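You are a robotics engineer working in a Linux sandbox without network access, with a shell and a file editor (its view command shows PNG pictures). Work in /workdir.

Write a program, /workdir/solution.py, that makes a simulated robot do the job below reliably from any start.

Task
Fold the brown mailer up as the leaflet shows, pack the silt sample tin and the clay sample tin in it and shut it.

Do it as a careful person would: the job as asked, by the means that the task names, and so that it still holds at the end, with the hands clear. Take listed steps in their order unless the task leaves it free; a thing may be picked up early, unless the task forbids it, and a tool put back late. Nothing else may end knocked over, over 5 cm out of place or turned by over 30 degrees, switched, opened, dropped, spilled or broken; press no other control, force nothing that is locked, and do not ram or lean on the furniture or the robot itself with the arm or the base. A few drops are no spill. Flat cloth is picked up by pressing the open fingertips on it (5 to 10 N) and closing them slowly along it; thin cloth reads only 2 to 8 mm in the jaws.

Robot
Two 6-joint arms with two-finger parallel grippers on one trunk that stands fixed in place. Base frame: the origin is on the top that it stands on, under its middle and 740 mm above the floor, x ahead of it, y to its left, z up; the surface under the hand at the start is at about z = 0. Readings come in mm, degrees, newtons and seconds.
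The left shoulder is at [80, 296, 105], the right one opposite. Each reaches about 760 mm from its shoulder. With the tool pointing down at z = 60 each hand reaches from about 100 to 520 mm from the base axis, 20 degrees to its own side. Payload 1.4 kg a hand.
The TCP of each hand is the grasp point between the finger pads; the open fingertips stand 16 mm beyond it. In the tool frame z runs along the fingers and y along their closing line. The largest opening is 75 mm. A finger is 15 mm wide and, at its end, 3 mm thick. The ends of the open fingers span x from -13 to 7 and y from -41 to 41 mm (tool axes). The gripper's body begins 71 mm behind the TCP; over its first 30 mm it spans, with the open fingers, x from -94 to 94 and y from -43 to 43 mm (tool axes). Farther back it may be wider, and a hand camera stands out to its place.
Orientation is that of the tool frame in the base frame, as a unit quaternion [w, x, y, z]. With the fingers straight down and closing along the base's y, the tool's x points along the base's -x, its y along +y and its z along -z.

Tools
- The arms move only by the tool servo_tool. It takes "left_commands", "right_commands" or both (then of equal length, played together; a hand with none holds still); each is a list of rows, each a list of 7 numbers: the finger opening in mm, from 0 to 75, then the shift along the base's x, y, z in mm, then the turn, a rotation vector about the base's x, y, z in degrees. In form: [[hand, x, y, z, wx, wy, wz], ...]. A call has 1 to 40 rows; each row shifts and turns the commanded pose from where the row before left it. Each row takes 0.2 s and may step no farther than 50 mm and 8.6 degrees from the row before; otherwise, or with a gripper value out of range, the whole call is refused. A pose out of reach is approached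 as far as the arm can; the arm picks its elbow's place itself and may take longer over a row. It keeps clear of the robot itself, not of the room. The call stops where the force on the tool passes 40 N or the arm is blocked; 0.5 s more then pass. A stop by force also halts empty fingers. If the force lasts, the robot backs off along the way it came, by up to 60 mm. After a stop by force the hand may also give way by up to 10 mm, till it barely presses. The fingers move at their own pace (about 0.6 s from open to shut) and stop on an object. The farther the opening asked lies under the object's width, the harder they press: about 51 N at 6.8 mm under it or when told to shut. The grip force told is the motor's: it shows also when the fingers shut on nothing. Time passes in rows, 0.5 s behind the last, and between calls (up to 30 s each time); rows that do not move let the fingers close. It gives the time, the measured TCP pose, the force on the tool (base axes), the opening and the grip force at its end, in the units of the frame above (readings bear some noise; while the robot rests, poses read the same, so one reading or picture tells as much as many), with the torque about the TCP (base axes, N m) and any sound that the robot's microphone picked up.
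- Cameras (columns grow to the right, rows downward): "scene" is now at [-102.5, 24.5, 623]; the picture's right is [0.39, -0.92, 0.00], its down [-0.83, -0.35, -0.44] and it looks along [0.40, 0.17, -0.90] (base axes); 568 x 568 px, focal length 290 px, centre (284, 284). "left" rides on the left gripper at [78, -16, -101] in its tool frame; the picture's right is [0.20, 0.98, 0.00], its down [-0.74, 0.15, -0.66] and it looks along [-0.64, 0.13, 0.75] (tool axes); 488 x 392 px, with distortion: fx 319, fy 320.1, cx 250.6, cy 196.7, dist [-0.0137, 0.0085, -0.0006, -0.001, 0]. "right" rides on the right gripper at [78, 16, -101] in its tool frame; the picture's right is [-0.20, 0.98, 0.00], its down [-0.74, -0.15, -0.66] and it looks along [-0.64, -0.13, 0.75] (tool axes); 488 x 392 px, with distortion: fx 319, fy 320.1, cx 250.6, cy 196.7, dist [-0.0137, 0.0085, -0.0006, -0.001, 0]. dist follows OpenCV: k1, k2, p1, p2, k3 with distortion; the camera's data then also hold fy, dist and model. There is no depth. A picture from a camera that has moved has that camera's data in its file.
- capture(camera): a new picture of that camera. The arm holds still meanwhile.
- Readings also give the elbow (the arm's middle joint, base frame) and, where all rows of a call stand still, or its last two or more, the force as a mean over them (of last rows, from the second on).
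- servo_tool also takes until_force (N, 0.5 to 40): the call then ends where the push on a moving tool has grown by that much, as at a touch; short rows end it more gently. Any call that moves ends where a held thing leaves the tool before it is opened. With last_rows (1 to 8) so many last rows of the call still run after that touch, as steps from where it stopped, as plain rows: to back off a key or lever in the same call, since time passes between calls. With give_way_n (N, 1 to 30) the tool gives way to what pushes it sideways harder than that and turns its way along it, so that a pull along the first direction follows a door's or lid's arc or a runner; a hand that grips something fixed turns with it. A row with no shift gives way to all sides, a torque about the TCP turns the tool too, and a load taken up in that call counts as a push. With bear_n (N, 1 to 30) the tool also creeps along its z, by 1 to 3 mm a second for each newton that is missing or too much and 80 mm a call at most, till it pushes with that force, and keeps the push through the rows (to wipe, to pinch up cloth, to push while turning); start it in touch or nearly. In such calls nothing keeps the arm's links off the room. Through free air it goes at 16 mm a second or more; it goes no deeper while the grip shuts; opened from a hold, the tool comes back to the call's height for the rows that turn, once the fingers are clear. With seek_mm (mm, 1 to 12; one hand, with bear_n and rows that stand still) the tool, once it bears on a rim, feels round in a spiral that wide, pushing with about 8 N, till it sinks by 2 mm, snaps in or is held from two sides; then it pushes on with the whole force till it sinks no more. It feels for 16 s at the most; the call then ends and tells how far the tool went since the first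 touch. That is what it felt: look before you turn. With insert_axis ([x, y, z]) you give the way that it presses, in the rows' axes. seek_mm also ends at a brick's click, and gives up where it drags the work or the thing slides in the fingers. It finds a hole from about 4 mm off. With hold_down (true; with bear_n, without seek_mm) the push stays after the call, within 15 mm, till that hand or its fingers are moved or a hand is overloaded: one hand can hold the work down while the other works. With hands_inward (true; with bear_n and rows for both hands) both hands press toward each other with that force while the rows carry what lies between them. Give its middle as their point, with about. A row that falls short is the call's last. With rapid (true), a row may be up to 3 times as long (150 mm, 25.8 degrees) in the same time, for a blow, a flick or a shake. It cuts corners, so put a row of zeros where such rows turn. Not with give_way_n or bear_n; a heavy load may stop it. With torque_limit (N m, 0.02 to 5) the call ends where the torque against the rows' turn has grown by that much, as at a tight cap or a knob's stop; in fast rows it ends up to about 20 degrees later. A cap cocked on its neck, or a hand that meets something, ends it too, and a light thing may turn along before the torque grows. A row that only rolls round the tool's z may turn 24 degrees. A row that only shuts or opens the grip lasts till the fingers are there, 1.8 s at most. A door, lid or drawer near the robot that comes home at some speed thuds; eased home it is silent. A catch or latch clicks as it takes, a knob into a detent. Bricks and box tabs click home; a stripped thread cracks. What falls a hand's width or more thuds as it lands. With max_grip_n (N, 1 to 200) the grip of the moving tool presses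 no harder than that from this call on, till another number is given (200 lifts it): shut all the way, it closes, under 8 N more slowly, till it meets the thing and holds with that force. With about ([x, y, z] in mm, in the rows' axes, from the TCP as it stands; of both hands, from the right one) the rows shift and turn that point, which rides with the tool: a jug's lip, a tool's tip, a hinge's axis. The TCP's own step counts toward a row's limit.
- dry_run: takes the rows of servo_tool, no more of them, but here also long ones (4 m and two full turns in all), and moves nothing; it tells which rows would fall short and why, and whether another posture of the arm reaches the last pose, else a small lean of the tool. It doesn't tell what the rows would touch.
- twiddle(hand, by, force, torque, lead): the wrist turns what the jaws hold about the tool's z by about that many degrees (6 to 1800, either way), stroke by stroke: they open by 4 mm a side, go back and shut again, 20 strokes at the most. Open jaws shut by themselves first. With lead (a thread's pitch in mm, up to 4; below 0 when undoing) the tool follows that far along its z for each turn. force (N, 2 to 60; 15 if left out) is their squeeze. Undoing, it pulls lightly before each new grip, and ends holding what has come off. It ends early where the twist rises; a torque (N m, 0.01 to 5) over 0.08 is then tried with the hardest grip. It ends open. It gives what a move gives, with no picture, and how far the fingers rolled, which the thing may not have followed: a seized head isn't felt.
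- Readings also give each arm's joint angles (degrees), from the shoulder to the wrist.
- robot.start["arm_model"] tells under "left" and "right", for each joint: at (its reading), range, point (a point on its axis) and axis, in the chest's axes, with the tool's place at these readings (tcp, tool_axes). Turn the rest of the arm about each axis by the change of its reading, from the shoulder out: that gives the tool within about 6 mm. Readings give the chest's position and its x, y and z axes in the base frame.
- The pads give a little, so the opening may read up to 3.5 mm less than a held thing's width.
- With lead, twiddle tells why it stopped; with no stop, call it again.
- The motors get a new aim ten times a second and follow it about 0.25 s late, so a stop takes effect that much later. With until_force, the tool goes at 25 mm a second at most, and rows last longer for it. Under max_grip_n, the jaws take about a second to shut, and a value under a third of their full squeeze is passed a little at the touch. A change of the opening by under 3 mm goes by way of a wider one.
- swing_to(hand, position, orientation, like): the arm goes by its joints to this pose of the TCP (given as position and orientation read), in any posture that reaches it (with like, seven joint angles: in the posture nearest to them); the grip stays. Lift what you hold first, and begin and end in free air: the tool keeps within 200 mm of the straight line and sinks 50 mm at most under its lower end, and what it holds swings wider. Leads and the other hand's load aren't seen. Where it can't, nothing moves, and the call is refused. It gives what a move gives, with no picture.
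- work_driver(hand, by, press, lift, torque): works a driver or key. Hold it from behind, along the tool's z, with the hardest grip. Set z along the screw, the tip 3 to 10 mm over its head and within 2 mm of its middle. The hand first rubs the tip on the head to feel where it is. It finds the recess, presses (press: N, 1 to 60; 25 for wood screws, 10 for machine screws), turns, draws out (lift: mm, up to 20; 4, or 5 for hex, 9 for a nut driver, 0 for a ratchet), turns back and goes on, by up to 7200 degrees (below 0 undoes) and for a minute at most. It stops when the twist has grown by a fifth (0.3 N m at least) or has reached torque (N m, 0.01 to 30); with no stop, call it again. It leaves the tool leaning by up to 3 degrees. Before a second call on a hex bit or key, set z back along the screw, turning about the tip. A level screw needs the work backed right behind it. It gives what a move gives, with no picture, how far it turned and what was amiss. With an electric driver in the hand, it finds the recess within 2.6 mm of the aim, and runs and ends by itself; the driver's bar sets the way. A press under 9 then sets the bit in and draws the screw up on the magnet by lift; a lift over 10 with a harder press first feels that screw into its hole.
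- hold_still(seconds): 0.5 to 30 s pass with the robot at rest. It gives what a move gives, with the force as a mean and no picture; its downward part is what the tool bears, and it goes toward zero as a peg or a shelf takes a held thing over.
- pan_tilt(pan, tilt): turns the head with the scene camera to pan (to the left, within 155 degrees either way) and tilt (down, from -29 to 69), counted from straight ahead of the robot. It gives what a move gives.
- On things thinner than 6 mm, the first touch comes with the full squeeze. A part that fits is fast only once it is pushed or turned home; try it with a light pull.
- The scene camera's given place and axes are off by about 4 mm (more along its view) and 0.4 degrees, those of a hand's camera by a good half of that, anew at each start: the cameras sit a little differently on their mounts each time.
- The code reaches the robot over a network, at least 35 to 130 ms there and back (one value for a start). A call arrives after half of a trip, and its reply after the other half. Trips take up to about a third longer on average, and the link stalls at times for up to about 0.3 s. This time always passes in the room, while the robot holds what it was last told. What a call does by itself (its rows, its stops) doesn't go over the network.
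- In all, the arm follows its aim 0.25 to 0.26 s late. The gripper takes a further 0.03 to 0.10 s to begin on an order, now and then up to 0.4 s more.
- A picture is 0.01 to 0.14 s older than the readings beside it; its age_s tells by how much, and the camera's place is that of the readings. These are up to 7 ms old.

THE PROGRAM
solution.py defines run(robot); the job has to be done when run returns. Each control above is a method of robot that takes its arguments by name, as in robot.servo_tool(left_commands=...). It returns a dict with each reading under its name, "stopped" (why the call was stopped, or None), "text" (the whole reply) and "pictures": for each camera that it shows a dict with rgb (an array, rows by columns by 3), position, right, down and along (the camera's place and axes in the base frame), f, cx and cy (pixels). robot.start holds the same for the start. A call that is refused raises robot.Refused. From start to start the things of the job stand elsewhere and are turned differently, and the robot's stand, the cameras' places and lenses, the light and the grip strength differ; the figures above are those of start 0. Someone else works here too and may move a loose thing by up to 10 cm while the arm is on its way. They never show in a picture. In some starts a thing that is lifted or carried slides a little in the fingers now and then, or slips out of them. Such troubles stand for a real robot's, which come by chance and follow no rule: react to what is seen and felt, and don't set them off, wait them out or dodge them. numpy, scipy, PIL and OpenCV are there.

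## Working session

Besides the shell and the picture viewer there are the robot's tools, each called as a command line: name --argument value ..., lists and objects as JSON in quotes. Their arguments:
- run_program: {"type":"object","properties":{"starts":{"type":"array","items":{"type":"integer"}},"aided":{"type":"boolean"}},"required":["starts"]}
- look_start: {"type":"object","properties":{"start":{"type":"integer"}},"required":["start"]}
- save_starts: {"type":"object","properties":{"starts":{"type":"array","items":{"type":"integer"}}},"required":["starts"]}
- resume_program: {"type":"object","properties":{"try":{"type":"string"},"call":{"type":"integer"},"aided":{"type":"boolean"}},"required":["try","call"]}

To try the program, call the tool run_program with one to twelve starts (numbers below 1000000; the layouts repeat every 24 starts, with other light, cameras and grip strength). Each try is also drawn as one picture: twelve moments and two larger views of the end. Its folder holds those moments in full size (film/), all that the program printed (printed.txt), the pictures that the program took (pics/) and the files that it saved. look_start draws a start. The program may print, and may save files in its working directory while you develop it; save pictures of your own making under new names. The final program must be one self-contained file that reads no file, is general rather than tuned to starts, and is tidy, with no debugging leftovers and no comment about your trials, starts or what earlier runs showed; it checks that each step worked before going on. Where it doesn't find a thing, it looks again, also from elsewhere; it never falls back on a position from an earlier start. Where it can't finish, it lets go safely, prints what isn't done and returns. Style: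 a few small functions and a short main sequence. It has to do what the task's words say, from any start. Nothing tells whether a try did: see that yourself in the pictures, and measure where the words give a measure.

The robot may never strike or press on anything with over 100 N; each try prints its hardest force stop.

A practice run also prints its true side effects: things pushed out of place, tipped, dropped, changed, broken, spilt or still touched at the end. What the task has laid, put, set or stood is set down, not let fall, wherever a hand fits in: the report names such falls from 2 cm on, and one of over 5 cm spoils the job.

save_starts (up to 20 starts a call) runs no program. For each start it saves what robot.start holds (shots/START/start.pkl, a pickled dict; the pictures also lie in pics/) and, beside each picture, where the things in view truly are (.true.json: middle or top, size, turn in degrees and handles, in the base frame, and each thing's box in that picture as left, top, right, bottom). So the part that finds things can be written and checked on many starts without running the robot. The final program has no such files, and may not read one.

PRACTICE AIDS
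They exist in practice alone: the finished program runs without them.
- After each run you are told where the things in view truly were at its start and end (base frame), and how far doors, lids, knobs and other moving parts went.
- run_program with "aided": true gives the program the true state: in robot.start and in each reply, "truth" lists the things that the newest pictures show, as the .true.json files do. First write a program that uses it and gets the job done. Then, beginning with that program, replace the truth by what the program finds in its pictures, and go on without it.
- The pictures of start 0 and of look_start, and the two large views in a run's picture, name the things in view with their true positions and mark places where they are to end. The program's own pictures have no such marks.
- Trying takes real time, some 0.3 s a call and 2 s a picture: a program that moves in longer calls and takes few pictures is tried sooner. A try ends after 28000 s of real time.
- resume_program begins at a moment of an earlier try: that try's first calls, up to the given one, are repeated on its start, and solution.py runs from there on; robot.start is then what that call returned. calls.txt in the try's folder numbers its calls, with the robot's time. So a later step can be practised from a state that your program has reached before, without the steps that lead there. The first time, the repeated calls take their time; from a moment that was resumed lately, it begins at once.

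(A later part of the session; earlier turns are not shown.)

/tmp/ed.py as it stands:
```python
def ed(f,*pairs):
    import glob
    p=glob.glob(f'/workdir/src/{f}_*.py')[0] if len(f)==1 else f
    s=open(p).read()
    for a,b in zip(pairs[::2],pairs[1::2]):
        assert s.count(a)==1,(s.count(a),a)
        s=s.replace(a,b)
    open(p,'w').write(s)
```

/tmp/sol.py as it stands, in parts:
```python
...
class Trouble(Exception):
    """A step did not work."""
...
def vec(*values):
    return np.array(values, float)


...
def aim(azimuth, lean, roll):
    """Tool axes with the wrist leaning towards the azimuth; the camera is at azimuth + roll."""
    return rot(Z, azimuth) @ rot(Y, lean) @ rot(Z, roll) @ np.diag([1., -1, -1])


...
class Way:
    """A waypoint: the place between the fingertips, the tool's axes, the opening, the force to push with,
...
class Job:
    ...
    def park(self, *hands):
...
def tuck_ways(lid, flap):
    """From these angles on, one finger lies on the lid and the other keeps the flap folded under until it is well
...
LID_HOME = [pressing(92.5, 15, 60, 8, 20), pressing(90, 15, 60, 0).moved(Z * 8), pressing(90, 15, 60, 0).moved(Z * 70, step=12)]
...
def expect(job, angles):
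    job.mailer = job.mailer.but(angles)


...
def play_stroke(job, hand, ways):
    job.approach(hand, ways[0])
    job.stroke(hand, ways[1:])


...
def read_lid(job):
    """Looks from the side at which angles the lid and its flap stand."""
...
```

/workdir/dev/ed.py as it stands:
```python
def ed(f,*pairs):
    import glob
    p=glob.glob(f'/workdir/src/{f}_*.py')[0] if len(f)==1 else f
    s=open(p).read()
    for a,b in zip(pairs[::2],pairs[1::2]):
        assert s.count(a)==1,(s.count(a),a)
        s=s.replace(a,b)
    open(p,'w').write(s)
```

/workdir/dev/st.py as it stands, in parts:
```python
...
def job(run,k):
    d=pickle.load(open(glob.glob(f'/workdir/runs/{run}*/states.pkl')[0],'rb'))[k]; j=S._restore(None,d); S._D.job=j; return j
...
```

```bash
cd /workdir; cat src/f_blank.py
```

```text
# ---------------------------------------------------------------- getting to know the place

CELL = 10
GROUND = np.stack(np.meshgrid(np.arange(-400, 801, CELL), np.arange(-800, 801, CELL), [0.], indexing='ij'), -1)[:, :, 0]


def on_ground(layer, points, coarse=1):
    cells = np.rint((points[..., :2] - GROUND[0, 0, :2]) / (CELL * coarse)).astype(int)
    return layer[np.clip(cells[..., 0], 0, layer.shape[0] - 1), np.clip(cells[..., 1], 0, layer.shape[1] - 1)]


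def table_map(picture, mailer):
    """How far each cell of the ground is inside the table: the smooth, bright surface round the blank."""
    pixels = picture.project(GROUND)
    light = np.log(picture.sample(cv2.medianBlur(picture.rgb.sum(2), 5), pixels) + .01)
    apart = mailer.distance(GROUND)
    seen = (picture.sample(picture.clear, pixels) > .5) & (apart > 12)
    near = seen & (apart < 50)
    smooth = cv2.morphologyEx(light, cv2.MORPH_GRADIENT, np.ones((2, 2))) < .07
    alike = seen & smooth & (np.abs(light - np.median(light[near]) + .05) < .4)
    patches = cv2.connectedComponents(alike.astype(np.uint8), connectivity=4)[1]
    table = np.isin(patches, patches[near & alike]) | (apart < 5)
    nearest = distance_transform_edt(~(seen | table), return_distances=False, return_indices=True)
    table = cv2.morphologyEx(table[tuple(nearest)].astype(np.uint8), cv2.MORPH_CLOSE, np.ones((13, 13)))
    return CELL * distance_transform_edt(cv2.medianBlur(table, 11))


def widen_span(job, places):
    """Where things lie far out on the table, there is room beyond them."""
    for hand in SIDE:
        job.span[hand] = np.max([job.span[hand], *(outwards(hand, place) * (2, 3) - (300, 765) for place in places)], 0)


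def note_tins(job, picture):
    """Takes the tins that the picture shows in place of the nearest known ones, and gives them."""
    seen = find_tins(picture)
    apart = [(min([FAR] + [norm(foot - other) for other in seen]), foot) for foot in job.tins]
    job.tins = (seen + [foot for distance, foot in sorted(apart, key=lambda a: -a[0]) if distance > 45])[:2]
    widen_span(job, seen)
    return seen


def find_blank(job, views):
    """Finds the blank in these views of the head's camera, and from its outline how that camera truly sits."""
    found = []
    for picture, _ in views:
        mailer = search_pose(picture, Mailer({'x': 150}), 450, range(0, 360, 6))
        seen = [Sighting('scene', *view, None, edges, 0) for view in views if (edges := blank_edges(view[0], mailer))]
        found += [(seen, mailer)] if seen else []
    if not found:
        raise Trouble('the blank is not seen')
    seen, mailer = max(found, key=lambda f: sum(len(s.edges.pixels) for s in f[0]))
    job.rig.errors, (job.mailer,) = calibrate(seen, [mailer], [])
    for picture, read in views:
        picture.camera = true_camera('scene', read, None, job.rig.errors)


def survey(job):
    """Finds the leaflet, the blank and the table with the head's camera. The head turns little, as a shelf may be behind it."""
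    rig = job.rig
    first = rig.robot.start['pictures']['scene']
    job.leaflet = find_leaflet([rig.picture('scene', None, first)[0]])
    note_tins(job, rig.picture('scene', job.leaflet, first)[0])
    job.park(*SIDE)
    views = []
    for pan in (-30, 30, 0):
        rig.call('pan_tilt', pan=pan, tilt=64)
        views.append(rig.picture('scene'))
    find_blank(job, views)
    pictures = [picture for picture, _ in views]
    job.leaflet = find_leaflet(pictures, job.mailer) or job.leaflet
    for picture in pictures:
        picture.hide(STAND, job.leaflet)
        note_tins(job, picture)
    job.table = table_map(pictures[-1], job.mailer)
    widen_span(job, job.mailer.frame.out(EDGE_POINT))


def viewpoints(job, hand, targets, distances):
    """Postures, with ample room round the hand, in which its camera looks at the targets; and the camera's frames."""
    count, mount = len(targets), job.rig.mounts[hand]
    R = (rot(Z, job.random.uniform(0, 360, count)) @ rot(Y, job.random.uniform(130, 180, count))
         @ rot(Z, job.random.uniform(0, 360, count)))
    eyes = targets - R[..., 2] * job.random.uniform(*distances, (count, 1))
    axes = R @ mount.R.T
    q = job.rig.posture_for(hand, eyes + axes @ (TIP - mount.p), axes)
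    good = np.flatnonzero((spare(q) > 8) & (np.abs(q[:, 4] - 90) < 60))
    gaps = job.gaps(hand, q[good], 75)[1]
    good = good[((gaps - ROOM_IN_TRANSIT).min(1) > [16, 15, 35, 35, 25, 25, 10]).all(1)]
    return q[good], [Frame(eyes[k], R[k]) for k in good]


def spread_views(job, hand, count):
    """Postures that show much of the blank's outline and are as unlike each other and earlier ones as can be."""
    for samples, distances in ((2500, (200, 330)), (10000, (250, 400)), (30000, (300, 480))):
        targets = job.mailer.frame.out(job.random.uniform((-70, -30, 0), (70, 140, 0), (samples, 3)))
        q, cameras = viewpoints(job, hand, targets, distances)
        if len(q) > 40:
            break
    lens, outline = job.rig.lenses[hand], job.mailer.place(EDGE_POINT, EDGE_PANEL)[::9]
    size = np.array(lens.clear.shape[::-1])
    shown = np.array([(np.abs(lens.project(outline, camera) / size - .5) < .48).all(1).mean() for camera in cameras])
    q = q[shown > min(.55, np.percentile(shown, 60))]
    used = [posture(hand, s.tool_read.p, s.tool_read.R) for s in job.sightings if s.camera == hand] or [PARK]
    chosen = []
    for _ in range(count):
        chosen.append(q[norm((q[:, None] - np.array(used + chosen)) * [1.5, 1.5, 1.5, 1, 1, .6]).min(1).argmax()])
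    tour = [job.rig.q(hand)]
    while chosen:
        tour.append(chosen.pop(int(np.abs(np.array(chosen) - tour[-1]).max(1).argmin())))
    return tour[1:]


def sighting(job, camera):
    picture, read = job.rig.picture(camera, job.leaflet)
    edges = blank_edges(picture, job.mailer)
    return [Sighting(camera, picture, read, camera in SIDE and job.rig.read(camera), edges, len(job.lies))] if edges else []


def touch_blank(job, hand):
    spots = job.mailer.frame.out(np.array([(0, v, CARD) for v in range(-70, 221, 40)] + [(u, 0, CARD) for u in (-170, 170)]))
    found = job.best_of([(hand, abs(norm(spot - arm_base(hand)) - 230) / 10,
                          [Way(spot + Z * z, aim(0, 0, roll)) for z in (45, 0)]) for spot in spots for roll in range(0, 360, 30)],
                        alone=True)
    if found:
        with suppress(NoWay):
            job.reach(hand, found[1][0])
            job.rig.land(hand, found[1][1])
            job.lift(hand)
        job.park(hand)


def refit(job):
    job.rig.errors, job.lies = calibrate(job.sightings, job.lies, job.rig.touches)
    job.mailer = job.lies[-1]
    job.look()


def learn_errors(job, views=7):
    """Works out how far the arms and cameras are from their readings by looking at the flat blank from many postures
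    and by touching it."""
    for hand in SIDE:
        for _ in range(3):
            job.look()
            lie, seen = job.mailer, sighting(job, 'scene')
            for q in spread_views(job, hand, views):
                with suppress(NoWay):
                    job.travel(hand, q, 75)
                    seen += sighting(job, hand)
            job.park(hand)
            job.look()
            if len(seen) > views - 2 and norm(job.mailer.frame.p - lie.frame.p) < 3:
                break
        else:
            raise Trouble(f'the {hand} camera does not make out the blank')
        job.sightings += seen
        job.lies.append(lie)
    refit(job)
    for hand in SIDE:
        touch_blank(job, hand)
    refit(job)


# ---------------------------------------------------------------- the tins

GRIP_HEIGHT = 6


def holds_tin(job, hand):
    return job.rig.gap[hand] == 0 and job.rig.opening(hand) > 35


def search_tins(job, *likely):
    """Looks with the head's camera and then, till both tins are known, with the hands' at the likely spots and all round."""
    note_tins(job, job.picture('scene'))
    around = [vec(x, y * s, 0) for x, y in ((60, 130), (130, 470), (300, 200), (340, 440), (480, 480)) for s in (1, -1)]
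    for spot in (*likely, *around):
        if len(job.tins) == 2:
            return
        hand = 'left' if spot[1] > 0 else 'right'
        job.park(OTHER[hand])
        q, _ = viewpoints(job, hand, np.tile(spot, (1500, 1)), (230, 300))
        for goal in q[np.argsort(np.abs(q - job.rig.q(hand)).max(1))[:3]]:
            with suppress(NoWay):
                job.travel(hand, goal, 75)
                for camera in ('scene', hand):
                    note_tins(job, job.picture(camera))
                break
    if len(job.tins) < 2:
        raise Trouble('a sample tin is not seen')


def grip_options(hand, foot, leans=()):
    """Ways to grip a tin that stands here, from straight above or with these leans."""
    turned = [(0, aim(0, 0, roll)) for roll in range(0, 360, 10)]
    turned += [(lean, aim(azimuth, lean, roll)) for lean in leans for azimuth in range(0, 360, 10) for roll in (0, 180)]
    grips = [(lean, Way(foot + Z * GRIP_HEIGHT, axes, 75)) for lean, axes in turned]
    return [(hand, 2 * lean, [grip.moved(grip.axes[:, 2] * -60), grip]) for lean, grip in grips]


def pick_up(job, hand, ways):
    """Grips the tin at the last waypoint and lifts it off the table. False if it is elsewhere or does not stay in the fingers."""
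    rig, foot = job.rig, ways[-1].tip * [1, 1, 0]
    job.park(OTHER[hand])
    job.reach(hand, ways[0])
    job.tins = [other for other in job.tins if norm(other - foot) > 1]
    shift = min((seen - foot for seen in note_tins(job, job.picture(hand))), key=norm, default=X * FAR)
    if norm(shift) > 12:
        if len(job.tins) < 2:
            search_tins(job, foot)
        return False
    above, grip = (way.moved(shift, step=15) for way in ways)
    rig.follow(hand, [above.moved(grip.axes[:, 2] * 25)])
    if rig.follow(hand, [grip], until_force=22):
        rig.follow(hand, [replace(grip, gap=0, stay=.8), grip.moved(Z * 25, gap=0, step=12)])
        if holds_tin(job, hand):
            job.tins = [other for other in job.tins if norm(other - foot) > 20]
            return True
    rig.follow(hand, [above])
    return False


def set_down(job, hand, down, gap):
    """Lowers the held tin to the waypoint, or till it stands, and opens the fingers."""
    rig = job.rig
    rig.follow(hand, [down.moved(Z * 18, gap=0, step=20)])
    if not rig.follow(hand, [replace(down, gap=0, step=4)], until_force=20):
        down = rig.here(hand)
    rig.follow(hand, [replace(down, gap=0, stay=.2), replace(down, gap=gap, stay=.8),
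                      down.moved(down.axes[:, 2] * -70, gap=gap, step=20)])


def rest_options(job, hand, grip):
    """Ways to set down a tin, held so, out of the way and within easy reach."""
    options = []
    for foot in (vec(x, y * SIDE[hand], 0) for x in (140, 180, 215, 290) for y in (375, 400, 440, 480)):
        if job.mailer.distance(foot) > 70 and all(norm(foot - other) > 105 for other in job.tins):
            sure = on_ground(job.table, foot) > 50
            cost = norm(foot - vec(215, 400 * SIDE[hand], 0)) / 20 if sure else norm(foot - arm_base(hand))
            for turn in range(0, 360, 15):
                down = Way(foot + Z * GRIP_HEIGHT, rot(Z, turn) @ grip.axes, 75)
                options.append((hand, cost + abs(wrap(turn)) / 60, [down.moved(Z * 25), down]))
    return options


def move_aside(job, foot):
    """Makes one try at standing the tin beside an arm."""
    for hand in sorted(SIDE, key=lambda h: norm(foot - arm_base(h))):
        taking = job.best_of(grip_options(hand, foot, (10, 20, 35)))
        leaving = taking and job.best_of(rest_options(job, hand, taking[1][-1]))
        if leaving:
            break
    else:
        raise Trouble('a sample tin cannot be moved aside')
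    if pick_up(job, *taking):
        above, down = leaving[1]
        job.reach(hand, replace(above, gap=0))
        if holds_tin(job, hand):
            set_down(job, hand, down, 75)
            job.tins.append(down.tip * [1, 1, 0])
        job.park(hand)


def clear_table(job):
    """Finds both tins and moves those that stand where the mailer is to be folded."""
    for _ in range(12):
        search_tins(job)
        foot = min(job.tins, key=lambda foot: abs(foot[1]))
        if abs(foot[1]) > 350:
            return job.park(*SIDE)
        move_aside(job, foot)
    raise Trouble('a sample tin does not stay in the fingers')


# ---------------------------------------------------------------- the leaflet

WORK_MIDDLE = vec(250, 0, 0)


def leaflet_grips(frames):
    """Ways to grip a side edge of the leaflet where it stands in each of these frames."""
    options = []
    for hand, end, height, tilt, roll in product(SIDE, (-1, 1), (190, 225, 260), (0, 15), (0, 180)):
        axes = SHEET.R @ rot(Z, end * tilt) @ rot(Y, -90 * end) @ rot(Z, 90 + roll)
        grip = Way(SHEET.out(vec(188 * end, height, -1)), axes, 56, step=12)
        options.append((hand, 0, [way.placed(frame) for frame in frames for way in (grip.moved(axes[:, 2] * -60), grip)]))
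    return options


def slide_leaflet(job, goal):
    """Takes the leaflet by a side edge and slides it to the goal."""
    rig = job.rig
    for _ in range(4):
        job.park(*SIDE)
        leaflet = find_leaflet([rig.picture('scene')[0]], job.mailer) or job.leaflet
        job.leaflet = None
        found = job.best_of(leaflet_grips((leaflet, goal)))
        job.leaflet = leaflet
        if norm(leaflet.p - goal.p) < 20:
            return
        if not found:
            break
        hand, (before, grip, after, there) = found
        job.reach(hand, before)
        rig.follow(hand, [grip, replace(grip, gap=0, stay=1)])
        if .8 < rig.opening(hand) < 8:
            rig.follow(hand, [replace(there, gap=0, step=8, stay=.4)])
            job.leaflet, grip, before = goal, there, after
        rig.follow(hand, [replace(grip, stay=.8), before])
    raise Trouble('the leaflet does not slide')


def make_room(job):
    """Slides the leaflet along its length if it stands where the mailer is to be folded."""
    if job.leaflet and leaflet_distance(job.leaflet, WORK_MIDDLE) < 120:
        home = job.leaflet_home = job.leaflet_home or job.leaflet
        slid = (Frame(home.out(X * length), home.R) for length in sorted(range(-500, 501, 10), key=abs))
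        slide_leaflet(job, next(frame for frame in slid if leaflet_distance(frame, WORK_MIDDLE) > 195))


# ---------------------------------------------------------------- sliding the flat blank

FRICTION_MIDDLE, FRICTION_RADIUS = vec(0, 51.5, 0), 132
PUSH_LEAN, PUSH_RUN_UP, PUSH_LAG = 18, 13, 5


def push_table():
    """Every push on an edge, in the blank's frame: the fingertip's path, and the blank's shift and turn along it."""
    right = [(202, -24, 180), (202, 0, 180), (202, 24, 180), (178, 49.3, -90), (178, -49.3, 90), (160, 50, -90),
             (160, -50, 90), (133, 77, 180), (133, -77, 180), (114, 143, 146), (120, 169, 180), (102, 194, -114),
             (30, 262, -90), (30, -108.5, 90), (68, -108.5, 90)]
    paths, shifts, turns = [], [], []
    for u, v, inward in right + [(-u, v, 180 - inward) for u, v, inward in right] + [(0, 262, -90)]:
        for slant in (-10, 0, 10):
            point, force = vec(u, v, 0), heading(inward + slant)
            spin = np.cross(point - FRICTION_MIDDLE, force)[2] / FRICTION_RADIUS ** 2
            speed = norm(force + spin * np.cross(Z, point - FRICTION_MIDDLE))
            for length in (14, 22, 32, 45, 65, 90, 115, 145):
                travel = np.linspace(0, length, 7) / speed
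                turn = np.degrees(spin * travel)
                shift = rot(Z, turn / 2) @ (force - spin * np.cross(Z, FRICTION_MIDDLE))
                shift *= (travel * np.sinc(turn / 360))[:, None]
                path = shift + rot(Z, turn) @ (point + PUSH_LAG * heading(inward))
                paths.append(np.r_[[point - PUSH_RUN_UP * heading(inward)], path])
                shifts.append(shift)
                turns.append(turn)
    return np.array(paths), np.array(shifts), np.array(turns)


PUSH_PATH, PUSH_SHIFT, PUSH_TURN = push_table()
PUSH_COST = 1 + norm(PUSH_PATH[:, -1] - PUSH_PATH[:, 1]) / 60


def push_axes(azimuth, roll):
    """The fingers trail, so that the arm's give lifts them rather than digs them in."""
    return aim(azimuth, PUSH_LEAN, roll) @ rot(Y, -14)


def reach_map(job):
    """For cells of the ground and twelve directions, one bit for each hand and roll that can push there."""
    cells = GROUND[::3, ::3]
    bits = np.zeros((*cells.shape[:2], 12), int)
    for first, hand in zip((0, 12), SIDE):
        near = (np.abs(norm(cells - arm_base(hand)) - 360) < 235) & (cells[..., 0] > -130) & (cells[..., 0] < 520)
        for direction, roll in np.ndindex(12, 12):
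            free = job.ease(hand, cells[near], push_axes(30 * direction, 30 * roll), alone=True) > 8
            bits[near, direction] |= free << (first + roll)
    return bits


def plan_push(job, bits, goal, slack, inside):
    """The first of the fewest and shortest pushes found that bring the blank to the goal (x, y, yaw); None if none are.

    A beam search, in which the blank's middle stays so far inside the table."""
    outline = EDGE_POINT[::12]
    room = np.min([norm(GROUND - foot) - TIN_RADIUS for foot in job.tins]
                  + [leaflet_distance(job.leaflet, GROUND) if job.leaflet else GROUND[..., 2] + FAR], 0)
    least = min(15, on_ground(room, job.mailer.frame.out(outline)).min() - 3)
    poses, costs, firsts, visited, best = job.mailer.pose[None], np.zeros(1), None, set(), (FAR, None)
    for _ in range(14):
        R, places = rot(Z, poses[:, 2]), poses * [1, 1, 0]
        paths = PUSH_PATH[:, [0, 4, 7]] @ np.swapaxes(R, 1, 2)[:, None] + places[:, None, None]
        shared = np.bitwise_and.reduce(on_ground(bits, paths, 3), axis=2)
        direction = np.rint(bearing(paths[:, :, 2] - paths[:, :, 0]) / 30).astype(int)[..., None] + [-1, 0, 1]
        able = np.take_along_axis(shared, direction % 12, 2).any(2) & (on_ground(job.table, paths) > 20).all(2)
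        able &= (on_ground(room, paths) > 15).all(2)
        if firsts is None:
            able[:, job.barred] = False
        parent, push = np.nonzero(able)
        after = places[parent] + apply(R[parent], PUSH_SHIFT[push, -1]) + (poses[parent, 2] + PUSH_TURN[push, -1])[:, None] * Z
        middle = after * [1, 1, 0] + rot(Z, after[:, 2]) @ FRICTION_MIDDLE
        miss = np.abs(pose_misses(after, goal) / slack).max(1)
        away = norm(middle - np.r_[goal[:2], 0] - rot(Z, goal[2]) @ FRICTION_MIDDLE) / 35
        costs, firsts = costs[parent] + PUSH_COST[push], push if firsts is None else firsts[parent]
        totals = costs + np.where(miss < .7, 2 * miss, 2 + away + np.abs(wrap(after[:, 2] - goal[2])) / 10)
        order = np.flatnonzero((totals < best[0]) & (on_ground(job.table, middle) >= inside))
        order = order[np.argsort(totals[order])[:6000]]
        stages = rot(Z, poses[parent[order], 2:] + PUSH_TURN[push[order]][:, 2::2])
        swept = (outline @ np.swapaxes(stages, 2, 3) + places[parent[order], None, None]
                 + (PUSH_SHIFT[push[order]][:, 2::2] @ np.swapaxes(R[parent[order]], 1, 2))[:, :, None])
        kept = []
        for k in order[on_ground(room, swept).min((1, 2)) >= least]:
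            key = tuple(np.rint(after[k] / [20, 20, 8]))
            if miss[k] < .7:
                best = min(best, (totals[k], firsts[k]))
            elif key not in visited and len(kept) < 250:
                visited.add(key)
                kept.append(k)
        if not kept:
            break
        poses, costs, firsts = after[kept], costs[kept], firsts[kept]
    return best[1]


def push_blank(job, push):
    """Makes one of the table's pushes. False if no hand can, or there is no table to start from."""
    path, frame = PUSH_PATH[push], job.mailer.frame
    along = heading(bearing(path[-1] - path[1]))
    options = [(hand, abs(turn) / 5, [Way(tip, push_axes(bearing(along) + turn, roll)).placed(frame)
                                      for tip in (path[0] + Z * 45, path[0], path[4], path[-1], path[-1] + Z * 45)])
               for hand in SIDE for turn in range(-45, 46, 15) for roll in range(0, 360, 15)]
    found = job.best_of(options, alone=True)
    if not found:
        return False
    hand, (above, start, *_) = found
    job.park(OTHER[hand])
    try:
        job.reach(hand, above)
        job.look()
        if norm(job.mailer.frame.out(path[0]) - start.tip) > 5:
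            return True
        shift = job.rig.land(hand, start)
    except NoWay:
        return False
    job.rig.follow(hand, [replace(start, tip=frame.out(tip) + shift - Z * min(5, 1 + 2 * k), step=5,
                                  push=frame.R @ along * 3 - Z * 2) for k, tip in enumerate(path[1:])])
    job.lift(hand)
    x, y, _ = frame.out(PUSH_SHIFT[push, -1])
    job.mailer = job.mailer.at((x, y, wrap(job.mailer['yaw'] + PUSH_TURN[push, -1])))
    job.look()
    return True


def lay_blank(job, leeway=1):
    """Slides the blank, push by push on its edges, to where both hands can work on it."""
    room = leaflet_distance(job.leaflet, np.array([(330, 70, 0), (330, -150, 0)])).min() if job.leaflet else FAR
    depth = np.clip(room - 50, 16, 30)
    goal, slack, bits = (87 + depth / 2, 4, -94.5), vec(depth / 2, 15, 5), None
    for count in range(40):
        if job.mailer.is_near(goal, max(leeway, .6 + count / 25) * slack):
            return job.park(*SIDE)
        bits = reach_map(job) if bits is None else bits
        plans = (plan_push(job, bits, goal, slack, inside) for inside in (120, 85, 50))
        push = next((push for push in plans if push is not None), None)
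        if push is None:
            raise Trouble('no way is found to slide the blank into place')
        job.barred += [other for other, path in enumerate(PUSH_PATH)
                       if norm(path[0] - PUSH_PATH[push, 0]) < 1 and norm(path[-1] - PUSH_PATH[push, -1]) < 25]
        if push_blank(job, push):
            job.barred = []
    raise Trouble('the blank does not slide into place')
```

```bash
cd /workdir; cat src/b_things.py src/c_vision.py
```

```text
# ---------------------------------------------------------------- the things' shapes

CARD = 3
TIN_RADIUS, TIN_HEIGHT = 23.5, 23
LEAFLET_LEAN = 26.8
SHEET = Frame(vec(0, 0, 0), rot(X, 90 - LEAFLET_LEAN))  # the printed face, from the middle of its foot


def cut_out():
    """The panels: parent, a point of the crease, the bearing from the crease outwards, outline."""
    def box(u0, u1, v0, v1):
        return [(u0, v0), (u1, v0), (u1, v1), (u0, v1)]
    flap = [(72, 213.6), (72, 236), (69, 250), (62, 258), (52, 262)]
    ear = [(85, 56), (130, 56), (133, 60), (133, 90), (109, 105), (85, 106.5)]
    wing = [(77, 109.5), (85, 112), (95, 119), (108, 134), (120, 152), (120, 186), (77, 205)]
    panels = {'base': (None, (0, 0), 0, box(-88.3, 88.3, -54, 54)),
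              'front': ('base', (0, -54), -90, box(-85, 85, -108.5, -54)),
              'back': ('base', (0, 54), 90, box(-85, 85, 54, 108.9)),
              'lid': ('back', (0, 108.9), 90, box(-77, 77, 108.9, 213.6)),
              'flap': ('lid', (0, 213.6), 90, flap + [(-u, v) for u, v in flap[::-1]])}
    for hand, s in SIDE.items():
        for name, parent, u, outline in (
                ('front ear', 'front', 85, np.multiply(ear, [1, -1])), ('back ear', 'back', 85, ear),
                ('wing', 'lid', 77, wing), ('wall', 'base', 88.3, box(88.3, 143.3, -54.3, 54.3)),
                ('rim', f'{hand} wall', 143.3, box(143.3, 150.2, -50.5, 50.5)),
                ('lining', f'{hand} rim', 150.2, [(150.2, -50.5), (202, -48), (202, 48), (150.2, 50.5)])):
            panels[f'{hand} {name}'] = (parent, (-s * u, 0), 90 + 90 * s, np.multiply(outline, [-s, 1]))
    return {name: (parent, vec(*crease, CARD / 2), np.cross(heading(out), Z), np.insert(vec(*outline), 2, 0, axis=1))
            for name, (parent, crease, out, outline) in panels.items()}


PANELS = cut_out()


def edge_samples(step=4):
    """Points along all the panels' edges, the edges' directions there, and the panels' numbers."""
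    rows = []
    for number, (*_, outline) in enumerate(PANELS.values()):
        for a, b in zip(outline, np.roll(outline, -1, 0)):
            n = round(norm(b - a) / step)
            rows += [(*(a + (b - a) * (k + .5) / n), *((b - a) / norm(b - a)), number) for k in range(n)]
    rows = np.array(rows)
    return rows[:, :3], rows[:, 3:6], rows[:, 6].astype(int)


EDGE_POINT, EDGE_ALONG, EDGE_PANEL = edge_samples()


def pose_misses(poses, goal):
    return np.stack([poses[..., 0] - goal[0], poses[..., 1] - goal[1], wrap(poses[..., 2] - goal[2])], -1)


class Mailer:
    """The mailer in one state: x, y, z, pitch, roll, yaw and each panel's angle at its crease; 0 if left out."""

    def __init__(self, state):
        self.state = state
        self.frame = Frame(vec(self['x'], self['y'], self['z']),
                           rot(Z, self['yaw']) @ rot(X, self['pitch']) @ rot(Y, self['roll']))
        self.pose, self.panels = vec(self['x'], self['y'], self['yaw']), {}
        for name, (parent, crease, axis, _) in PANELS.items():
            R = rot(axis, self[name])
            self.panels[name] = self.panels.get(parent, self.frame) @ Frame(crease - R @ crease, R)

    def __getitem__(self, name):
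        return self.state.get(name, 0.)

    def but(self, changes):
        return Mailer({**self.state, **changes})

    def at(self, pose):
        return self.but(dict(zip(('x', 'y', 'yaw'), pose)))

    def misses(self, pose):
        return pose_misses(self.pose, pose)

    def is_near(self, pose, slack):
        return (np.abs(self.misses(pose)) < slack).all()

    def place(self, points, panels):
        """Where points of the flat blank are now."""
        frames = self.panels.values()
        return apply(np.array([f.R for f in frames])[panels], points) + np.array([f.p for f in frames])[panels]

    def solids(self):
        """The corners of each panel's two faces."""
        return [self.panels[name].out(np.array([outline, outline + Z * CARD])) for name, (*_, outline) in PANELS.items()]

    def distance(self, points):
        return np.min([box_distance(self.panels[name].into(points), outline.min(0), outline.max(0) + Z * CARD)
                       for name, (*_, outline) in PANELS.items()], 0)


def box_distance(points, low, high):
    return norm(points - np.clip(points, low, high))


def leaflet_distance(leaflet, points):
    """From the wedge that holds the sheet and its prop."""
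    local = leaflet.into(points)
    beyond = np.stack([np.abs(local[..., 0]) - 210, local[..., 1] - 193, local[..., 2] - 265,
                       SHEET.into(local)[..., 2]], -1)
    return np.where(beyond.max(-1) > 0, norm(np.maximum(beyond, 0)), beyond.max(-1))


# ---------------------------------------------------------------- pictures

class Picture:
    """A white-balanced, undistorted picture, its camera's frame and which of its pixels show more than the robot."""

    def __init__(self, data):
        self.K = np.array([(data['f'], 0, data['cx']), (0, data.get('fy', data['f']), data['cy']), (0, 0, 1)])
        self.camera = Frame(vec(*data['position']), np.column_stack([data[k] for k in ('right', 'down', 'along')]))
        rgb = data['rgb'].astype(np.float32)
        if 'dist' in data:
            rgb = cv2.undistort(rgb, self.K, np.array(data['dist']))
        smooth = cv2.blur(rgb, (5, 5)).reshape(-1, 3)
        pale = smooth[smooth.max(1) < 252]
        pale = pale[pale[:, 2] >= np.percentile(pale[:, 2], 90)]
        self.rgb = rgb = cv2.GaussianBlur(rgb, (0, 0), .7) / np.median(pale, 0)
        self.warmth = rgb[..., 0] - rgb[..., 2]
        self.brown = np.clip((self.warmth / (rgb.sum(2) + .15) - .075) * 25, -1, 1)
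        self.clear = cv2.erode((rgb.sum(2) > 0).astype(np.float32), np.ones((5, 5)), borderValue=0)

    def project(self, points, camera=None):
        local = (camera or self.camera).into(points) @ self.K.T
        return local[..., :2] / np.maximum(local[..., 2:], 1)

    def rays(self, pixels):
        rays = np.insert(pixels, 2, 1, axis=-1) @ (self.camera.R @ np.linalg.inv(self.K)).T
        return rays / norm(rays)[..., None]

    def on_plane(self, pixels, z):
        rays = self.rays(pixels)
        return self.camera.p + rays * (z - self.camera.p[2]) / np.minimum(rays[..., 2:], -1e-3)

    @staticmethod
    def sample(layer, pixels):
        return map_coordinates(layer, [pixels[..., 1], pixels[..., 0]], order=1)

    def hide(self, balls, leaflet=None, step=4):
        """Marks what lies behind these balls or on the leaflet as not seen."""
        height, width = self.clear.shape
        rays = self.rays(np.dstack(np.meshgrid(np.arange(1.5, width, step), np.arange(1.5, height, step))))
        offsets = balls[:, :3] - self.camera.p
        apart = norm(offsets) > balls[:, 3] + 15
        hidden = (rays @ offsets[apart].T > np.sqrt(norm(offsets[apart]) ** 2 - balls[apart, 3] ** 2)).any(2)
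        if leaflet:
            sheet = leaflet @ SHEET
            eye, towards = sheet.into(self.camera.p), rays @ sheet.R
            depth = -eye[2] / np.where(np.abs(towards[..., 2]) < 1e-6, 1e-6, towards[..., 2])
            spot = eye + towards * depth[..., None]
            hidden |= (depth > 0) & (np.abs(spot[..., 0]) < 205) & (np.abs(spot[..., 1] - 150) < 148)
        self.clear *= cv2.resize((~hidden).astype(np.float32), (width, height), interpolation=cv2.INTER_NEAREST)


def silhouette(shape, faces):
    """Fills panels given as the pixels of their two faces."""
    mask = np.zeros(shape, np.uint8)
    for corners in faces:
        cv2.fillConvexPoly(mask, cv2.convexHull(np.round(corners.reshape(-1, 2) * 8).astype(np.int32)), 1, shift=3)
    return mask.astype(np.float32)


def covered(picture, mailer):
    return silhouette(picture.clear.shape, [picture.project(s) for s in mailer.solids()])


def agreement(picture, mailer):
    """How many more pixels within the mailer's silhouette are brown than not, and how many are seen."""
    seen = covered(picture, mailer) * picture.clear
    return (seen * picture.brown).sum(), seen.sum()


def search_pose(picture, mailer, reach, turns, cell=3):
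    """The mailer shifted by up to reach and turned by one of the turns so that it covers the brown best."""
    size, pad = 300 // cell, reach // cell
    steps = np.arange(-size - pad, size + pad + 1) * cell
    ground = mailer.frame.p * [1, 1, 0] + np.dstack([*np.meshgrid(steps, steps), np.full((len(steps),) * 2, CARD)])
    evidence = picture.sample(picture.brown * picture.clear, picture.project(ground))
    best = None
    for turn in turns:
        shadows = [picture.on_plane(picture.project(s), CARD) - mailer.frame.p
                   for s in mailer.but({'yaw': mailer['yaw'] + turn}).solids()]
        inside = silhouette((2 * size + 1,) * 2, [s[..., :2] / cell + size for s in shadows])
        template = 1.7 * inside - .7 * cv2.dilate(inside, np.ones((15, 15)))
        _, score, _, (i, j) = cv2.minMaxLoc(cv2.matchTemplate(evidence, template, cv2.TM_CCORR))
        if best is None or score > best[0]:
            best = score, {'x': mailer['x'] + (i - pad) * cell, 'y': mailer['y'] + (j - pad) * cell,
                           'yaw': wrap(mailer['yaw'] + turn)}
    return mailer.but(best[1])


def search_angle(picture, mailer, name, angles):
    """The mailer with this panel at the angle that agrees best; a tie goes to the angle that was expected."""
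    tried = [mailer.but({name: angle}) for angle in (mailer[name], *angles)]
    return max(tried, key=lambda m: agreement(picture, m)[0] - .3 * abs(m[name] - mailer[name]))


@dataclass
class Edges:
    """Points of the blank's outline, and the places and directions in which a picture shows them."""
    points: np.ndarray
    panels: np.ndarray
    pixels: np.ndarray
    normals: np.ndarray
    expected: int

    def misses(self, picture, mailer, camera=None):
        return ((picture.project(mailer.place(self.points, self.panels), camera) - self.pixels) * self.normals).sum(1)


def outline_samples(picture, mailer):
    """The edge points on the silhouette: their numbers, places in the blank, pixels and outward normals."""
    under, over, ahead = (mailer.place(EDGE_POINT + d, EDGE_PANEL) for d in (0, Z * CARD, EDGE_ALONG))
    raised = under[:, 2] > 10
    under, over, ahead = map(picture.project, (under, over, ahead))
    normals = (ahead - under) @ [(0, 1), (-1, 0)] / (norm(ahead - under)[:, None] + 1e-9)
    mask = covered(picture, mailer)
    middle, beside = (under + over) / 2, normals * (2.5 + norm(over - under)[:, None] / 2)
    sides = picture.sample(mask, middle - beside) - picture.sample(mask, middle + beside)
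    normals *= np.sign(sides)[:, None]
    # Near the table a cut edge lies in shade, so there the brown ends with the face that is turned to the camera.
    facing = np.array([frame.into(picture.camera.p)[2] > 0 for frame in mailer.panels.values()])[EDGE_PANEL]
    top = np.where(raised, ((over - under) * normals).sum(1) > 0, facing)[:, None]
    outer = np.abs(sides) > .7
    return EDGE_PANEL[outer], (EDGE_POINT + top * Z * CARD)[outer], np.where(top, over, under)[outer], normals[outer]


def match_edges(picture, mailer, width):
    """Looks across the silhouette's outline, by width pixels each way, for the step from brown to not brown."""
    panels, points, pixels, normals = outline_samples(picture, mailer)
    steps = np.arange(-width - 1, width + 1.1, .5)
    across = pixels[:, None] + normals[:, None] * steps[:, None]
    in_view = picture.sample(picture.clear, across).min(1) > .5
    warmth = picture.sample(picture.warmth, across)
    drop = warmth[:, :-4] - warmth[:, 4:]
    row, k = np.arange(len(drop)), drop[:, 1:-1].argmax(1) + 1
    before, peak, after = drop[row, k - 1], drop[row, k], drop[row, k + 1]
    offset = steps[k + 2] + .5 * np.clip(.5 * (before - after) / np.minimum(before - 2 * peak + after, -1e-6), -1, 1)
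    pixels = pixels + normals * offset[:, None]
    beyond = 2 + CARD * picture.K[0, 0] / norm(mailer.frame.p - picture.camera.p)
    found = in_view & (peak > .03) & (picture.sample(picture.brown, pixels + normals * beyond) < 0)
    found &= picture.sample(picture.brown, pixels - normals * 2.5) > 0
    return Edges(points[found], panels[found], pixels[found], normals[found], in_view.sum())


def fit_outline(picture, mailer, spreads, widths):
    """Adjusts the named parts of the mailer's state, each trusted to its spread, to the outline in the picture.

    Gives the mailer, its edges and the share of the outline in view that was found where it should be."""
    def varied(x):
        return mailer.but({name: mailer[name] + spread * k for (name, spread), k in zip(spreads.items(), x)})

    def costs(x):
        misses = edges.misses(picture, varied(x)) / scale
        tamed = 2 * np.sqrt(1 + misses ** 2) - 2 if width > 4 else np.log1p(misses ** 2)
        return np.r_[scale * np.sign(misses) * np.sqrt(tamed), x]
    x = np.zeros(len(spreads))
    for width in widths:
        edges, scale = match_edges(picture, varied(x), width), max(.6, width / 6)
        x = least_squares(costs, x, max_nfev=12).x
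    fitted = varied(x)
    return fitted, edges, (np.abs(edges.misses(picture, fitted)) < 1.5).sum() / max(edges.expected, 30)


def find_leaflet(pictures, mailer=None):
    """The leaflet's frame, from its three by three drawings with white between them; None if it is not seen."""
    def spots(columns, rows):
        return SHEET.out(np.array([(a, b, 0.) for a in columns for b in rows]))
    drawn, blank = spots((-150, -110, -20, 20, 110, 150), (58, 138, 218)), spots((-66, 66), (58, 138, 218))
    blank = np.r_[blank, spots((-130, 0, 130), (8, 270)), spots((-165, -35, 95), (168,)), spots((-200, 200), (58, 138))]
    points, weights = np.r_[drawn, blank], np.r_[[1] * len(drawn), [-1] * len(blank)]
    inks = []
    for picture in pictures:
        seen = picture.clear * (1 - covered(picture, mailer) if mailer else 1)
        inks.append(cv2.GaussianBlur(np.clip(picture.warmth / (picture.rgb.sum(2) + .15) / .04 - 1, -1, 1) * seen, (0, 0), 1.5))

    def best(middle, shifts, turns):
        feet = middle + np.array([(a, b, 0) for a in shifts for b in shifts])
        found = []
        for turn in turns:
            R = rot(Z, turn)
            places = feet[:, None] + points @ R.T
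            scores = np.mean([picture.sample(ink, picture.project(places)) for picture, ink in zip(pictures, inks)], 0) @ weights
            scores[(feet - pictures[0].camera.p) @ R[:, 1] < 0] = 0
            found.append((scores.max(), turn, feet[scores.argmax()]))
        return max(found, key=lambda f: f[0])
    _, turn, foot = best(vec(100, 0, 0), np.arange(-540, 541, 15), range(0, 360, 6))
    score, turn, foot = best(foot, np.arange(-18, 19, 3), turn + np.arange(-6, 7))
    return Frame(foot, rot(Z, turn)) if score > (12 if mailer else 15) else None


def find_tins(picture):
    """The feet of the tins in view. From above, a tin is a pale disc with dark lettering that stands out from its shade."""
    light = np.log(picture.rgb.min(2).clip(0) + .1)
    tops = np.dstack([*np.mgrid[-300:700:3, -750:750:3], np.full((334, 500), TIN_HEIGHT)])
    pixels, radius = picture.project(tops), np.hypot(*np.mgrid[-30:31:3, -30:31:3])
    text, label, rim, shade = (np.float32(ring / ring.sum()) for ring in (
        radius < 11, np.abs(radius - 16) < 3, np.abs(radius - 22) < 2, np.abs(radius - 26) < 3))
    likeness = np.pad(np.max([cv2.matchTemplate(picture.sample(light, pixels), template, cv2.TM_CCOEFF_NORMED)
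                              for template in (label - shade, 2 * label - text - rim)], 0), 10)
    peaks = (likeness == cv2.dilate(likeness, np.ones((13, 13)))) & (likeness > .2)
    peaks &= cv2.blur(picture.sample(picture.clear, pixels), (11, 11)) > .7
    peaks &= picture.camera.p[2] - TIN_HEIGHT > .45 * norm(tops - picture.camera.p)
    shifts = np.array([(a, b, 0) for a in range(-6, 7) for b in range(-6, 7)])
    spokes = heading(np.arange(0, 360, 15))[:, None] * np.arange(27)[:, None]
    found = []
    for top in tops[peaks][np.argsort(-likeness[peaks])[:30]]:
        polar = picture.sample(light, picture.project(top + shifts[:, None, None] + spokes))
        roundness = np.tanh((polar[..., 16:24] - polar[..., 19:27]) / .1).mean(1).max(1)
        best = roundness.argmax()
        if roundness[best] > .6 and polar[best, :, 14:20].max(1).mean() - polar[best, :, :11].mean() > .05:
            found.append((roundness[best], (top + shifts[best]) * [1., 1, 0]))
    return [foot for _, foot in sorted(found, key=lambda f: -f[0])]


# ---------------------------------------------------------------- calibration

@dataclass
class Sighting:
    """The flat blank's edges in one picture, with the camera's and tool's frames as they were read."""
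    camera: str
    picture: Picture
    camera_read: Frame
    tool_read: Frame
    edges: Edges
    lie: int


def true_camera(camera, camera_read, tool_read, errors):
    if camera not in SIDE:
        return camera_read @ nudged(errors[camera])
    mount = tool_read.inverse() @ camera_read
    return true_tool(camera, tool_read, errors[camera]) @ mount @ nudged(errors[camera][15:])


def blank_edges(picture, mailer):
    """The flat blank's edges in a picture whose camera may be some centimetres and degrees off; None if unsure."""
    mailer = search_pose(picture, mailer, 48, range(-8, 9, 2))
    free = {'x': 30, 'y': 30, 'z': 20, 'pitch': 6, 'roll': 6, 'yaw': 6}
    fitted, edges, share = fit_outline(picture, mailer, free, (18, 12, 8, 5, 3, 3))
    good = np.abs(edges.misses(picture, fitted)) < 1.5
    if share > .6 and good.sum() > 40:
        return Edges(edges.points[good], edges.panels[good], edges.pixels[good], edges.normals[good], edges.expected)


def calibrate(sightings, lies, touches):
    """The errors of both arms and of the head's camera that explain the touches and the sightings of the blank as it lay."""
    def unpack(x):
        errors = {hand: ARM_ERROR_MEAN + ARM_ERROR_SPREAD * part for hand, part in zip(SIDE, x[:42].reshape(2, -1))}
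        errors['scene'] = HEAD_ERROR_SPREAD * x[42:48]
        return errors, [lie.but({k: lie[k] + 10 * d for k, d in zip(('x', 'y', 'yaw'), part)})
                        for lie, part in zip(lies, x[48:].reshape(-1, 3))]

    def view_misses(x):
        errors, blanks = unpack(x)
        return [s.edges.misses(s.picture, blanks[s.lie], true_camera(s.camera, s.camera_read, s.tool_read, errors))
                / np.sqrt(len(s.edges.pixels)) for s in sightings]

    def touch_misses(x):
        errors = unpack(x)[0]
        return [(true_tool(hand, reading, errors[hand]).out(TIP)[2] - height) / 2 for hand, reading, height in touches]
    x = np.zeros(48 + 3 * len(lies))
    while True:
        x = least_squares(lambda x: np.concatenate([x / 2.5, touch_misses(x), *view_misses(x)]), x, ftol=1e-3).x
        rms = [norm(misses) for misses in view_misses(x)]
        if max(rms) < 3:
            return unpack(x)
        del sightings[int(np.argmax(rms))]
```

```bash
cd /workdir/dev; cat > tt.py <<'EOF'
from ed import ed
ed('g', "LID_VIEW = Way(vec(150, 0, 130), aim(-15, 20, 0), 75)", "LID_VIEW = Way(vec(140, -30, 130), aim(0, 30, 0), 75)")
ed('h', """    for least in (87, 88, 84):
        lid, flap = read_lid(job)
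        if lid > least:
            return job.park('right')
        play_stroke(job, 'right', (tuck_ways(lid, flap) if lid < 68 else LID_HOME[-1:]) + LID_HOME)
        expect(job, {'lid': 90, 'flap': 90})
    raise Trouble('the lid does not stay shut')
""", """    lid, flap = read_lid(job)
    if lid < 83:
        play_stroke(job, 'right', (tuck_ways(lid, flap) if lid < 68 else LID_HOME[-1:]) + LID_HOME)
        expect(job, {'lid': 90, 'flap': 90})
        if read_lid(job)[0] < 83:
            raise Trouble('the lid does not stay shut')
    job.park('right')
""")
EOF
python3 tt.py; cat build.py; cat st.py; cat view.py; cat mock2.py | head -80; ls
```

```text
import glob,sys,types
def source(upto='z'): return ''.join(open(f).read() for f in sorted(glob.glob('/workdir/src/?_*.py')) if f.split('/')[-1][0]<=upto)
def load(upto='z'):
    import os; open(f'/tmp/prog{os.getpid()}.tmp','w').write(source(upto)); os.replace(f'/tmp/prog{os.getpid()}.tmp','/tmp/prog.py'); sys.path.insert(0,'/tmp'); import prog; return prog
def dev(opt='{}',extra=''):
    head="import os\nfor _v in ('OMP_NUM_THREADS','OPENBLAS_NUM_THREADS'): os.environ[_v]='1'\n"
    return head+source()+'\n'+extra+f'\n_OPT = {opt}\n'+open('/workdir/dev/tail.py').read()
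if __name__=='__main__':
    # build.py final | build.py "dict(stop=5)" [extra file]
    a=sys.argv[1] if len(sys.argv)>1 else '{}'
    open('/workdir/solution.py','w').write(source() if a=='final' else dev(a,open(sys.argv[2]).read() if len(sys.argv)>2 else ''))
import sys,pickle,types,os,glob; sys.path.insert(0,'/workdir/dev'); os.environ['OMP_NUM_THREADS']=os.environ['OPENBLAS_NUM_THREADS']='1'
import build, numpy as np
def module():
    M=types.ModuleType('sol'); sys.modules['sol']=M; src=build.dev('{}'); open('/tmp/sol.py','w').write(src); exec(compile(src,'/tmp/sol.py','exec'),M.__dict__); return M
S=module()
def job(run,k):
    d=pickle.load(open(glob.glob(f'/workdir/runs/{run}*/states.pkl')[0],'rb'))[k]; j=S._restore(None,d); S._D.job=j; return j
def log(run): return pickle.load(open(glob.glob(f'/workdir/runs/{run}*/log.pkl')[0],'rb'))
from off import *
from PIL import Image
import os
def load(run):
    d=glob.glob(f'/workdir/runs/{run}*')[0]; L=pickle.load(open(d+'/log.pkl','rb'))
    caps=[e for e in L if e['name']=='capture']; fs=[f for f in sorted(glob.glob(d+'/pics/*.png'),key=lambda f:int(os.path.basename(f).split('_')[0])) if '/000_' not in f]
    fs=fs[len(fs)-len(caps):] if len(fs)>=len(caps) else fs
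    for e,f in zip(caps,fs): e['file']=f
    return {e['n']:e for e in L}
def rig_of(e):
    r=object.__new__(Rig); r.reading=e['state']; r.errors=e['errors']; r.sent={h:Frame(*f) for h,f in e['sent'].items()}; r.gap={h:r.opening(h) for h in SIDE}; return r
def pic_of(e):
    (cam,c),=e['cams'].items(); data=dict(c,rgb=np.array(Image.open(e['file']).convert('RGB')))
    return rig_of(e).picture(cam,e['leaflet'] and Frame(*e['leaflet']),data)[0]
def job_of(e):
    j=object.__new__(Job); j.rig=rig_of(e); j.span=dict.fromkeys(SIDE,505); j.mailer=Mailer(e['mailer']); j.leaflet=e['leaflet'] and Frame(*e['leaflet']); j.tins=list(e['tins'].values() if isinstance(e['tins'],dict) else e['tins']); j.picture=lambda c:pic_of(e); j.random=np.random.default_rng(0); return j
def crop(im,pic,m,r=110):
    c=pic.project(m.frame.out(vec(0,30,40))).astype(int); c=np.clip(c,r,np.array(im.shape[1::-1])-r); return im[c[1]-r:c[1]+r,c[0]-r:c[0]+r]
if __name__=='__main__':
    L=load(sys.argv[1]); ims=[]; plain='-p' in sys.argv
    for n in [int(a) for a in sys.argv[2:] if a[0]!='-']:
        e=L[n]; pic=pic_of(e); m=Mailer((L.get(n+1) or e)['mailer'])
        im=np.array(Image.open(e['file']).convert('RGB')) if plain else draw(pic,match_edges(pic,m,2),m)
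        ims.append(cv2.resize(crop(im,pic,m),None,fx=2,fy=2,interpolation=cv2.INTER_CUBIC) if 'scene' in e['cams'] else im)
    sheet(ims,min(3,len(ims)))
"""mock: a perfect robot; look() and calibration do nothing; the first picture is the start's"""
import sys,os,pickle,json,time; sys.path.insert(0,'/workdir/dev'); os.environ['OMP_NUM_THREADS']=os.environ['OPENBLAS_NUM_THREADS']='1'
import build
def make(st,opt='{}',extra=''):
    G={'__name__':'sol'}; import types; M=types.ModuleType('sol'); sys.modules['sol']=M; G=M.__dict__
    src=build.dev(opt,extra); open('/tmp/sol.py','w').write(src); exec(compile(src,'/tmp/sol.py','exec'),G); G['_OPT']['mock']=1; np=G['np']; S=M
    start=pickle.load(open(f'/workdir/shots/{st}/start.pkl','rb')); T={t['name']:t for t in json.load(open(f'/workdir/shots/{st}/pics/000_scene.true.json'))['things']}
    TT={t['name']:t for c in ('left','right','scene') for t in json.load(open(f'/workdir/shots/{st}/pics/000_{c}.true.json'))['things']}
    class Mock:
        class Refused(Exception): pass
        def __init__(s):
            s.start=start; s.t=0; s.g={h:75 for h in S.SIDE}; s.pics=0; s.worst={}
            s.f={h:S.Frame(S.vec(*start[h+'_position']),S.Rotation.from_quat(np.roll(start[h+'_orientation'],-1)).as_matrix()) for h in S.SIDE}
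        def reply(s):
            r=dict(text='',stopped=None,clock=s.t)
            for h,f in s.f.items():
                r[h+'_position']=f.p; r[h+'_orientation']=np.roll(S.Rotation.from_matrix(f.R).as_quat(),1); r[h+'_joint angles']=[0]*7; r[h+'_wrist_force']=[0,0,0]
                r[h+'_finger_gap']=s.g[h] if s.g[h]>0 else 45 if s.held.get(h) else 2.3
            return r
        held={}; tins=[]
        def grab(s,h,g):
            p=S.true_tool(h,s.f[h],S._D.job.rig.errors[h]).out(S.TIP)
            if g==0 and s.g[h]>50:
                n=len(s.tins); s.tins=[t for t in s.tins if S.norm(t-p)>15]; s.held[h]=len(s.tins)<n
            if g>50 and s.held.get(h): s.held[h]=False; s.tins.append(p*[1,1,0])
        def servo_tool(s,**kw):
            rows={h:kw[h+'_commands'] for h in S.SIDE if h+'_commands' in kw}; job=S._D.job
            for h,v in rows.items():
                Q=[]
                for r in np.array(v):
                    assert S.norm(r[1:4])<=50 and S.norm(r[4:])<=8.6 and 0<=r[0]<=75,r; f=s.f[h]; s.f[h]=f=S.Frame(f.p+r[1:4],S.from_rotvec(r[4:])@f.R); s.grab(h,r[0]); s.g[h]=r[0]; Q.append(S.posture(h,f.p,f.R))
                Q=np.array(Q); g=job.gaps(h,Q,s.g[h])[1]; w=S._where()
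                if 'travel' not in w: g[:,S.IS_FINGER,2:5]=99; g[:,:,2]=99
                m=np.r_[g.min((0,1)),S.spare(Q).min()]; bad={k:round(x) for k,x,l in zip(('self','other','card','table','tin','leaf','wall','joint'),m,(3,6,3,3,3,10,0,3)) if x<l}
                c=S.ball_centres(h,Q,s.g[h]); wy=(np.abs(c[...,1])+S.BALL_RADIUS).max()
                pass
                if bad: S._say('  MOCK',h,w[:50],bad)
            s.t+=.6+.2*len(v); return s.reply()
        def hold_still(s,seconds): s.t+=seconds; return s.reply()
        def capture(s,camera): return dict(text='',pictures={camera:start['pictures'][camera]})
        def __getattr__(s,n): return lambda **kw:s.reply()
    mock=Mock()
    def look(job,**k): mock.pics+=1; return 1
    S.Job.look=look
    def survey(job):
        first=job.rig.picture('scene',data=start['pictures']['scene'])[0]; job.leaflet=S.find_leaflet([first])
        t=T['brown mailer']; job.mailer=S.Mailer(dict(x=t['centre'][0],y=t['centre'][1],yaw=t['yaw'])); job.table=S.table_map(first,job.mailer)
        job.tins=[S.vec(*t['centre'][:2],0) for t in (TT['silt sample tin'],TT['clay sample tin'])]; mock.tins=list(job.tins); S.note_tins(job,None); S.widen_span(job,job.mailer.frame.out(S.EDGE_POINT))
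        job.park(*S.SIDE)
    def learn(job):
        for h in S.SIDE:
            for q in S.spread_views(job,h,7):
                try: job.travel(h,q); mock.pics+=1
                except S.NoWay: S._say('MOCK view skipped')
            job.park(h)
    S.STEPS=tuple((n,{'survey':survey,'learn_errors':learn}.get(f.__name__,f),*a) for n,f,*a in S.STEPS)
    _fl=S.find_leaflet; S.find_leaflet=lambda p,m=None:None if S._D.job.mailer else _fl(p)
    S.find_tins=lambda p:list(mock.tins); S.Job.picture=lambda j,c:None
    S.Rig.land=lambda r,h,w:(r.follow(h,[w]),np.zeros(3))[1]; S.Rig.pin=lambda r,h,w:r.follow(h,[w])
    S.Rig.clicks=property(lambda r:S._D.n*2,lambda r,v:None)
    return S,mock
if __name__=='__main__':
    os.makedirs(f'/tmp/w{os.getpid()}',exist_ok=True); os.chdir(f'/tmp/w{os.getpid()}')
    for st in sys.argv[2:]:
        S,mock=make(int(st),sys.argv[1]); t0=time.time(); print('#',st,end=' '); S.run(mock); print('   pics',mock.pics,'cpu',round(time.time()-t0),'pushes',sum(' push ' in l for l in S._D.lines))
        os.rename('trace.txt',f'/tmp/trace{st}.txt')
__pycache__
at.py
body.py
build.py
cal.py
cam.py
card.py
coll.pkl
coll.py
design.py
e1.py
earopt.py
earopt2.py
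earopt3.py
earopt4.py
earopt5.py
earopt6.py
ed.py
errfit.py
exp.py
flat.py
hist.py
jumps.py
kin.py
lands.pkl
lay24.py
leaf24.pkl
leaft.py
lib.py
mock.py
mock2.py
mont.py
off.py
probe_extra.py
pushfit.py
pushsim.py
pushsim2.py
rec.py
s1.py
s10.py
s11.py
s12.py
s13.py
s14.py
s15.py
s2.py
s3.py
s4.py
s5.py
s6.py
s7.py
s8.py
s9.py
scan.py
short.py
st.py
states.py
t1.py
t2.py
t3.py
t4.py
t5.py
t6.py
t7.py
t8.py
t9.py
tail.py
th18.pkl
tinset.py
topc.py
topmap.py
tt.py
view.py
```

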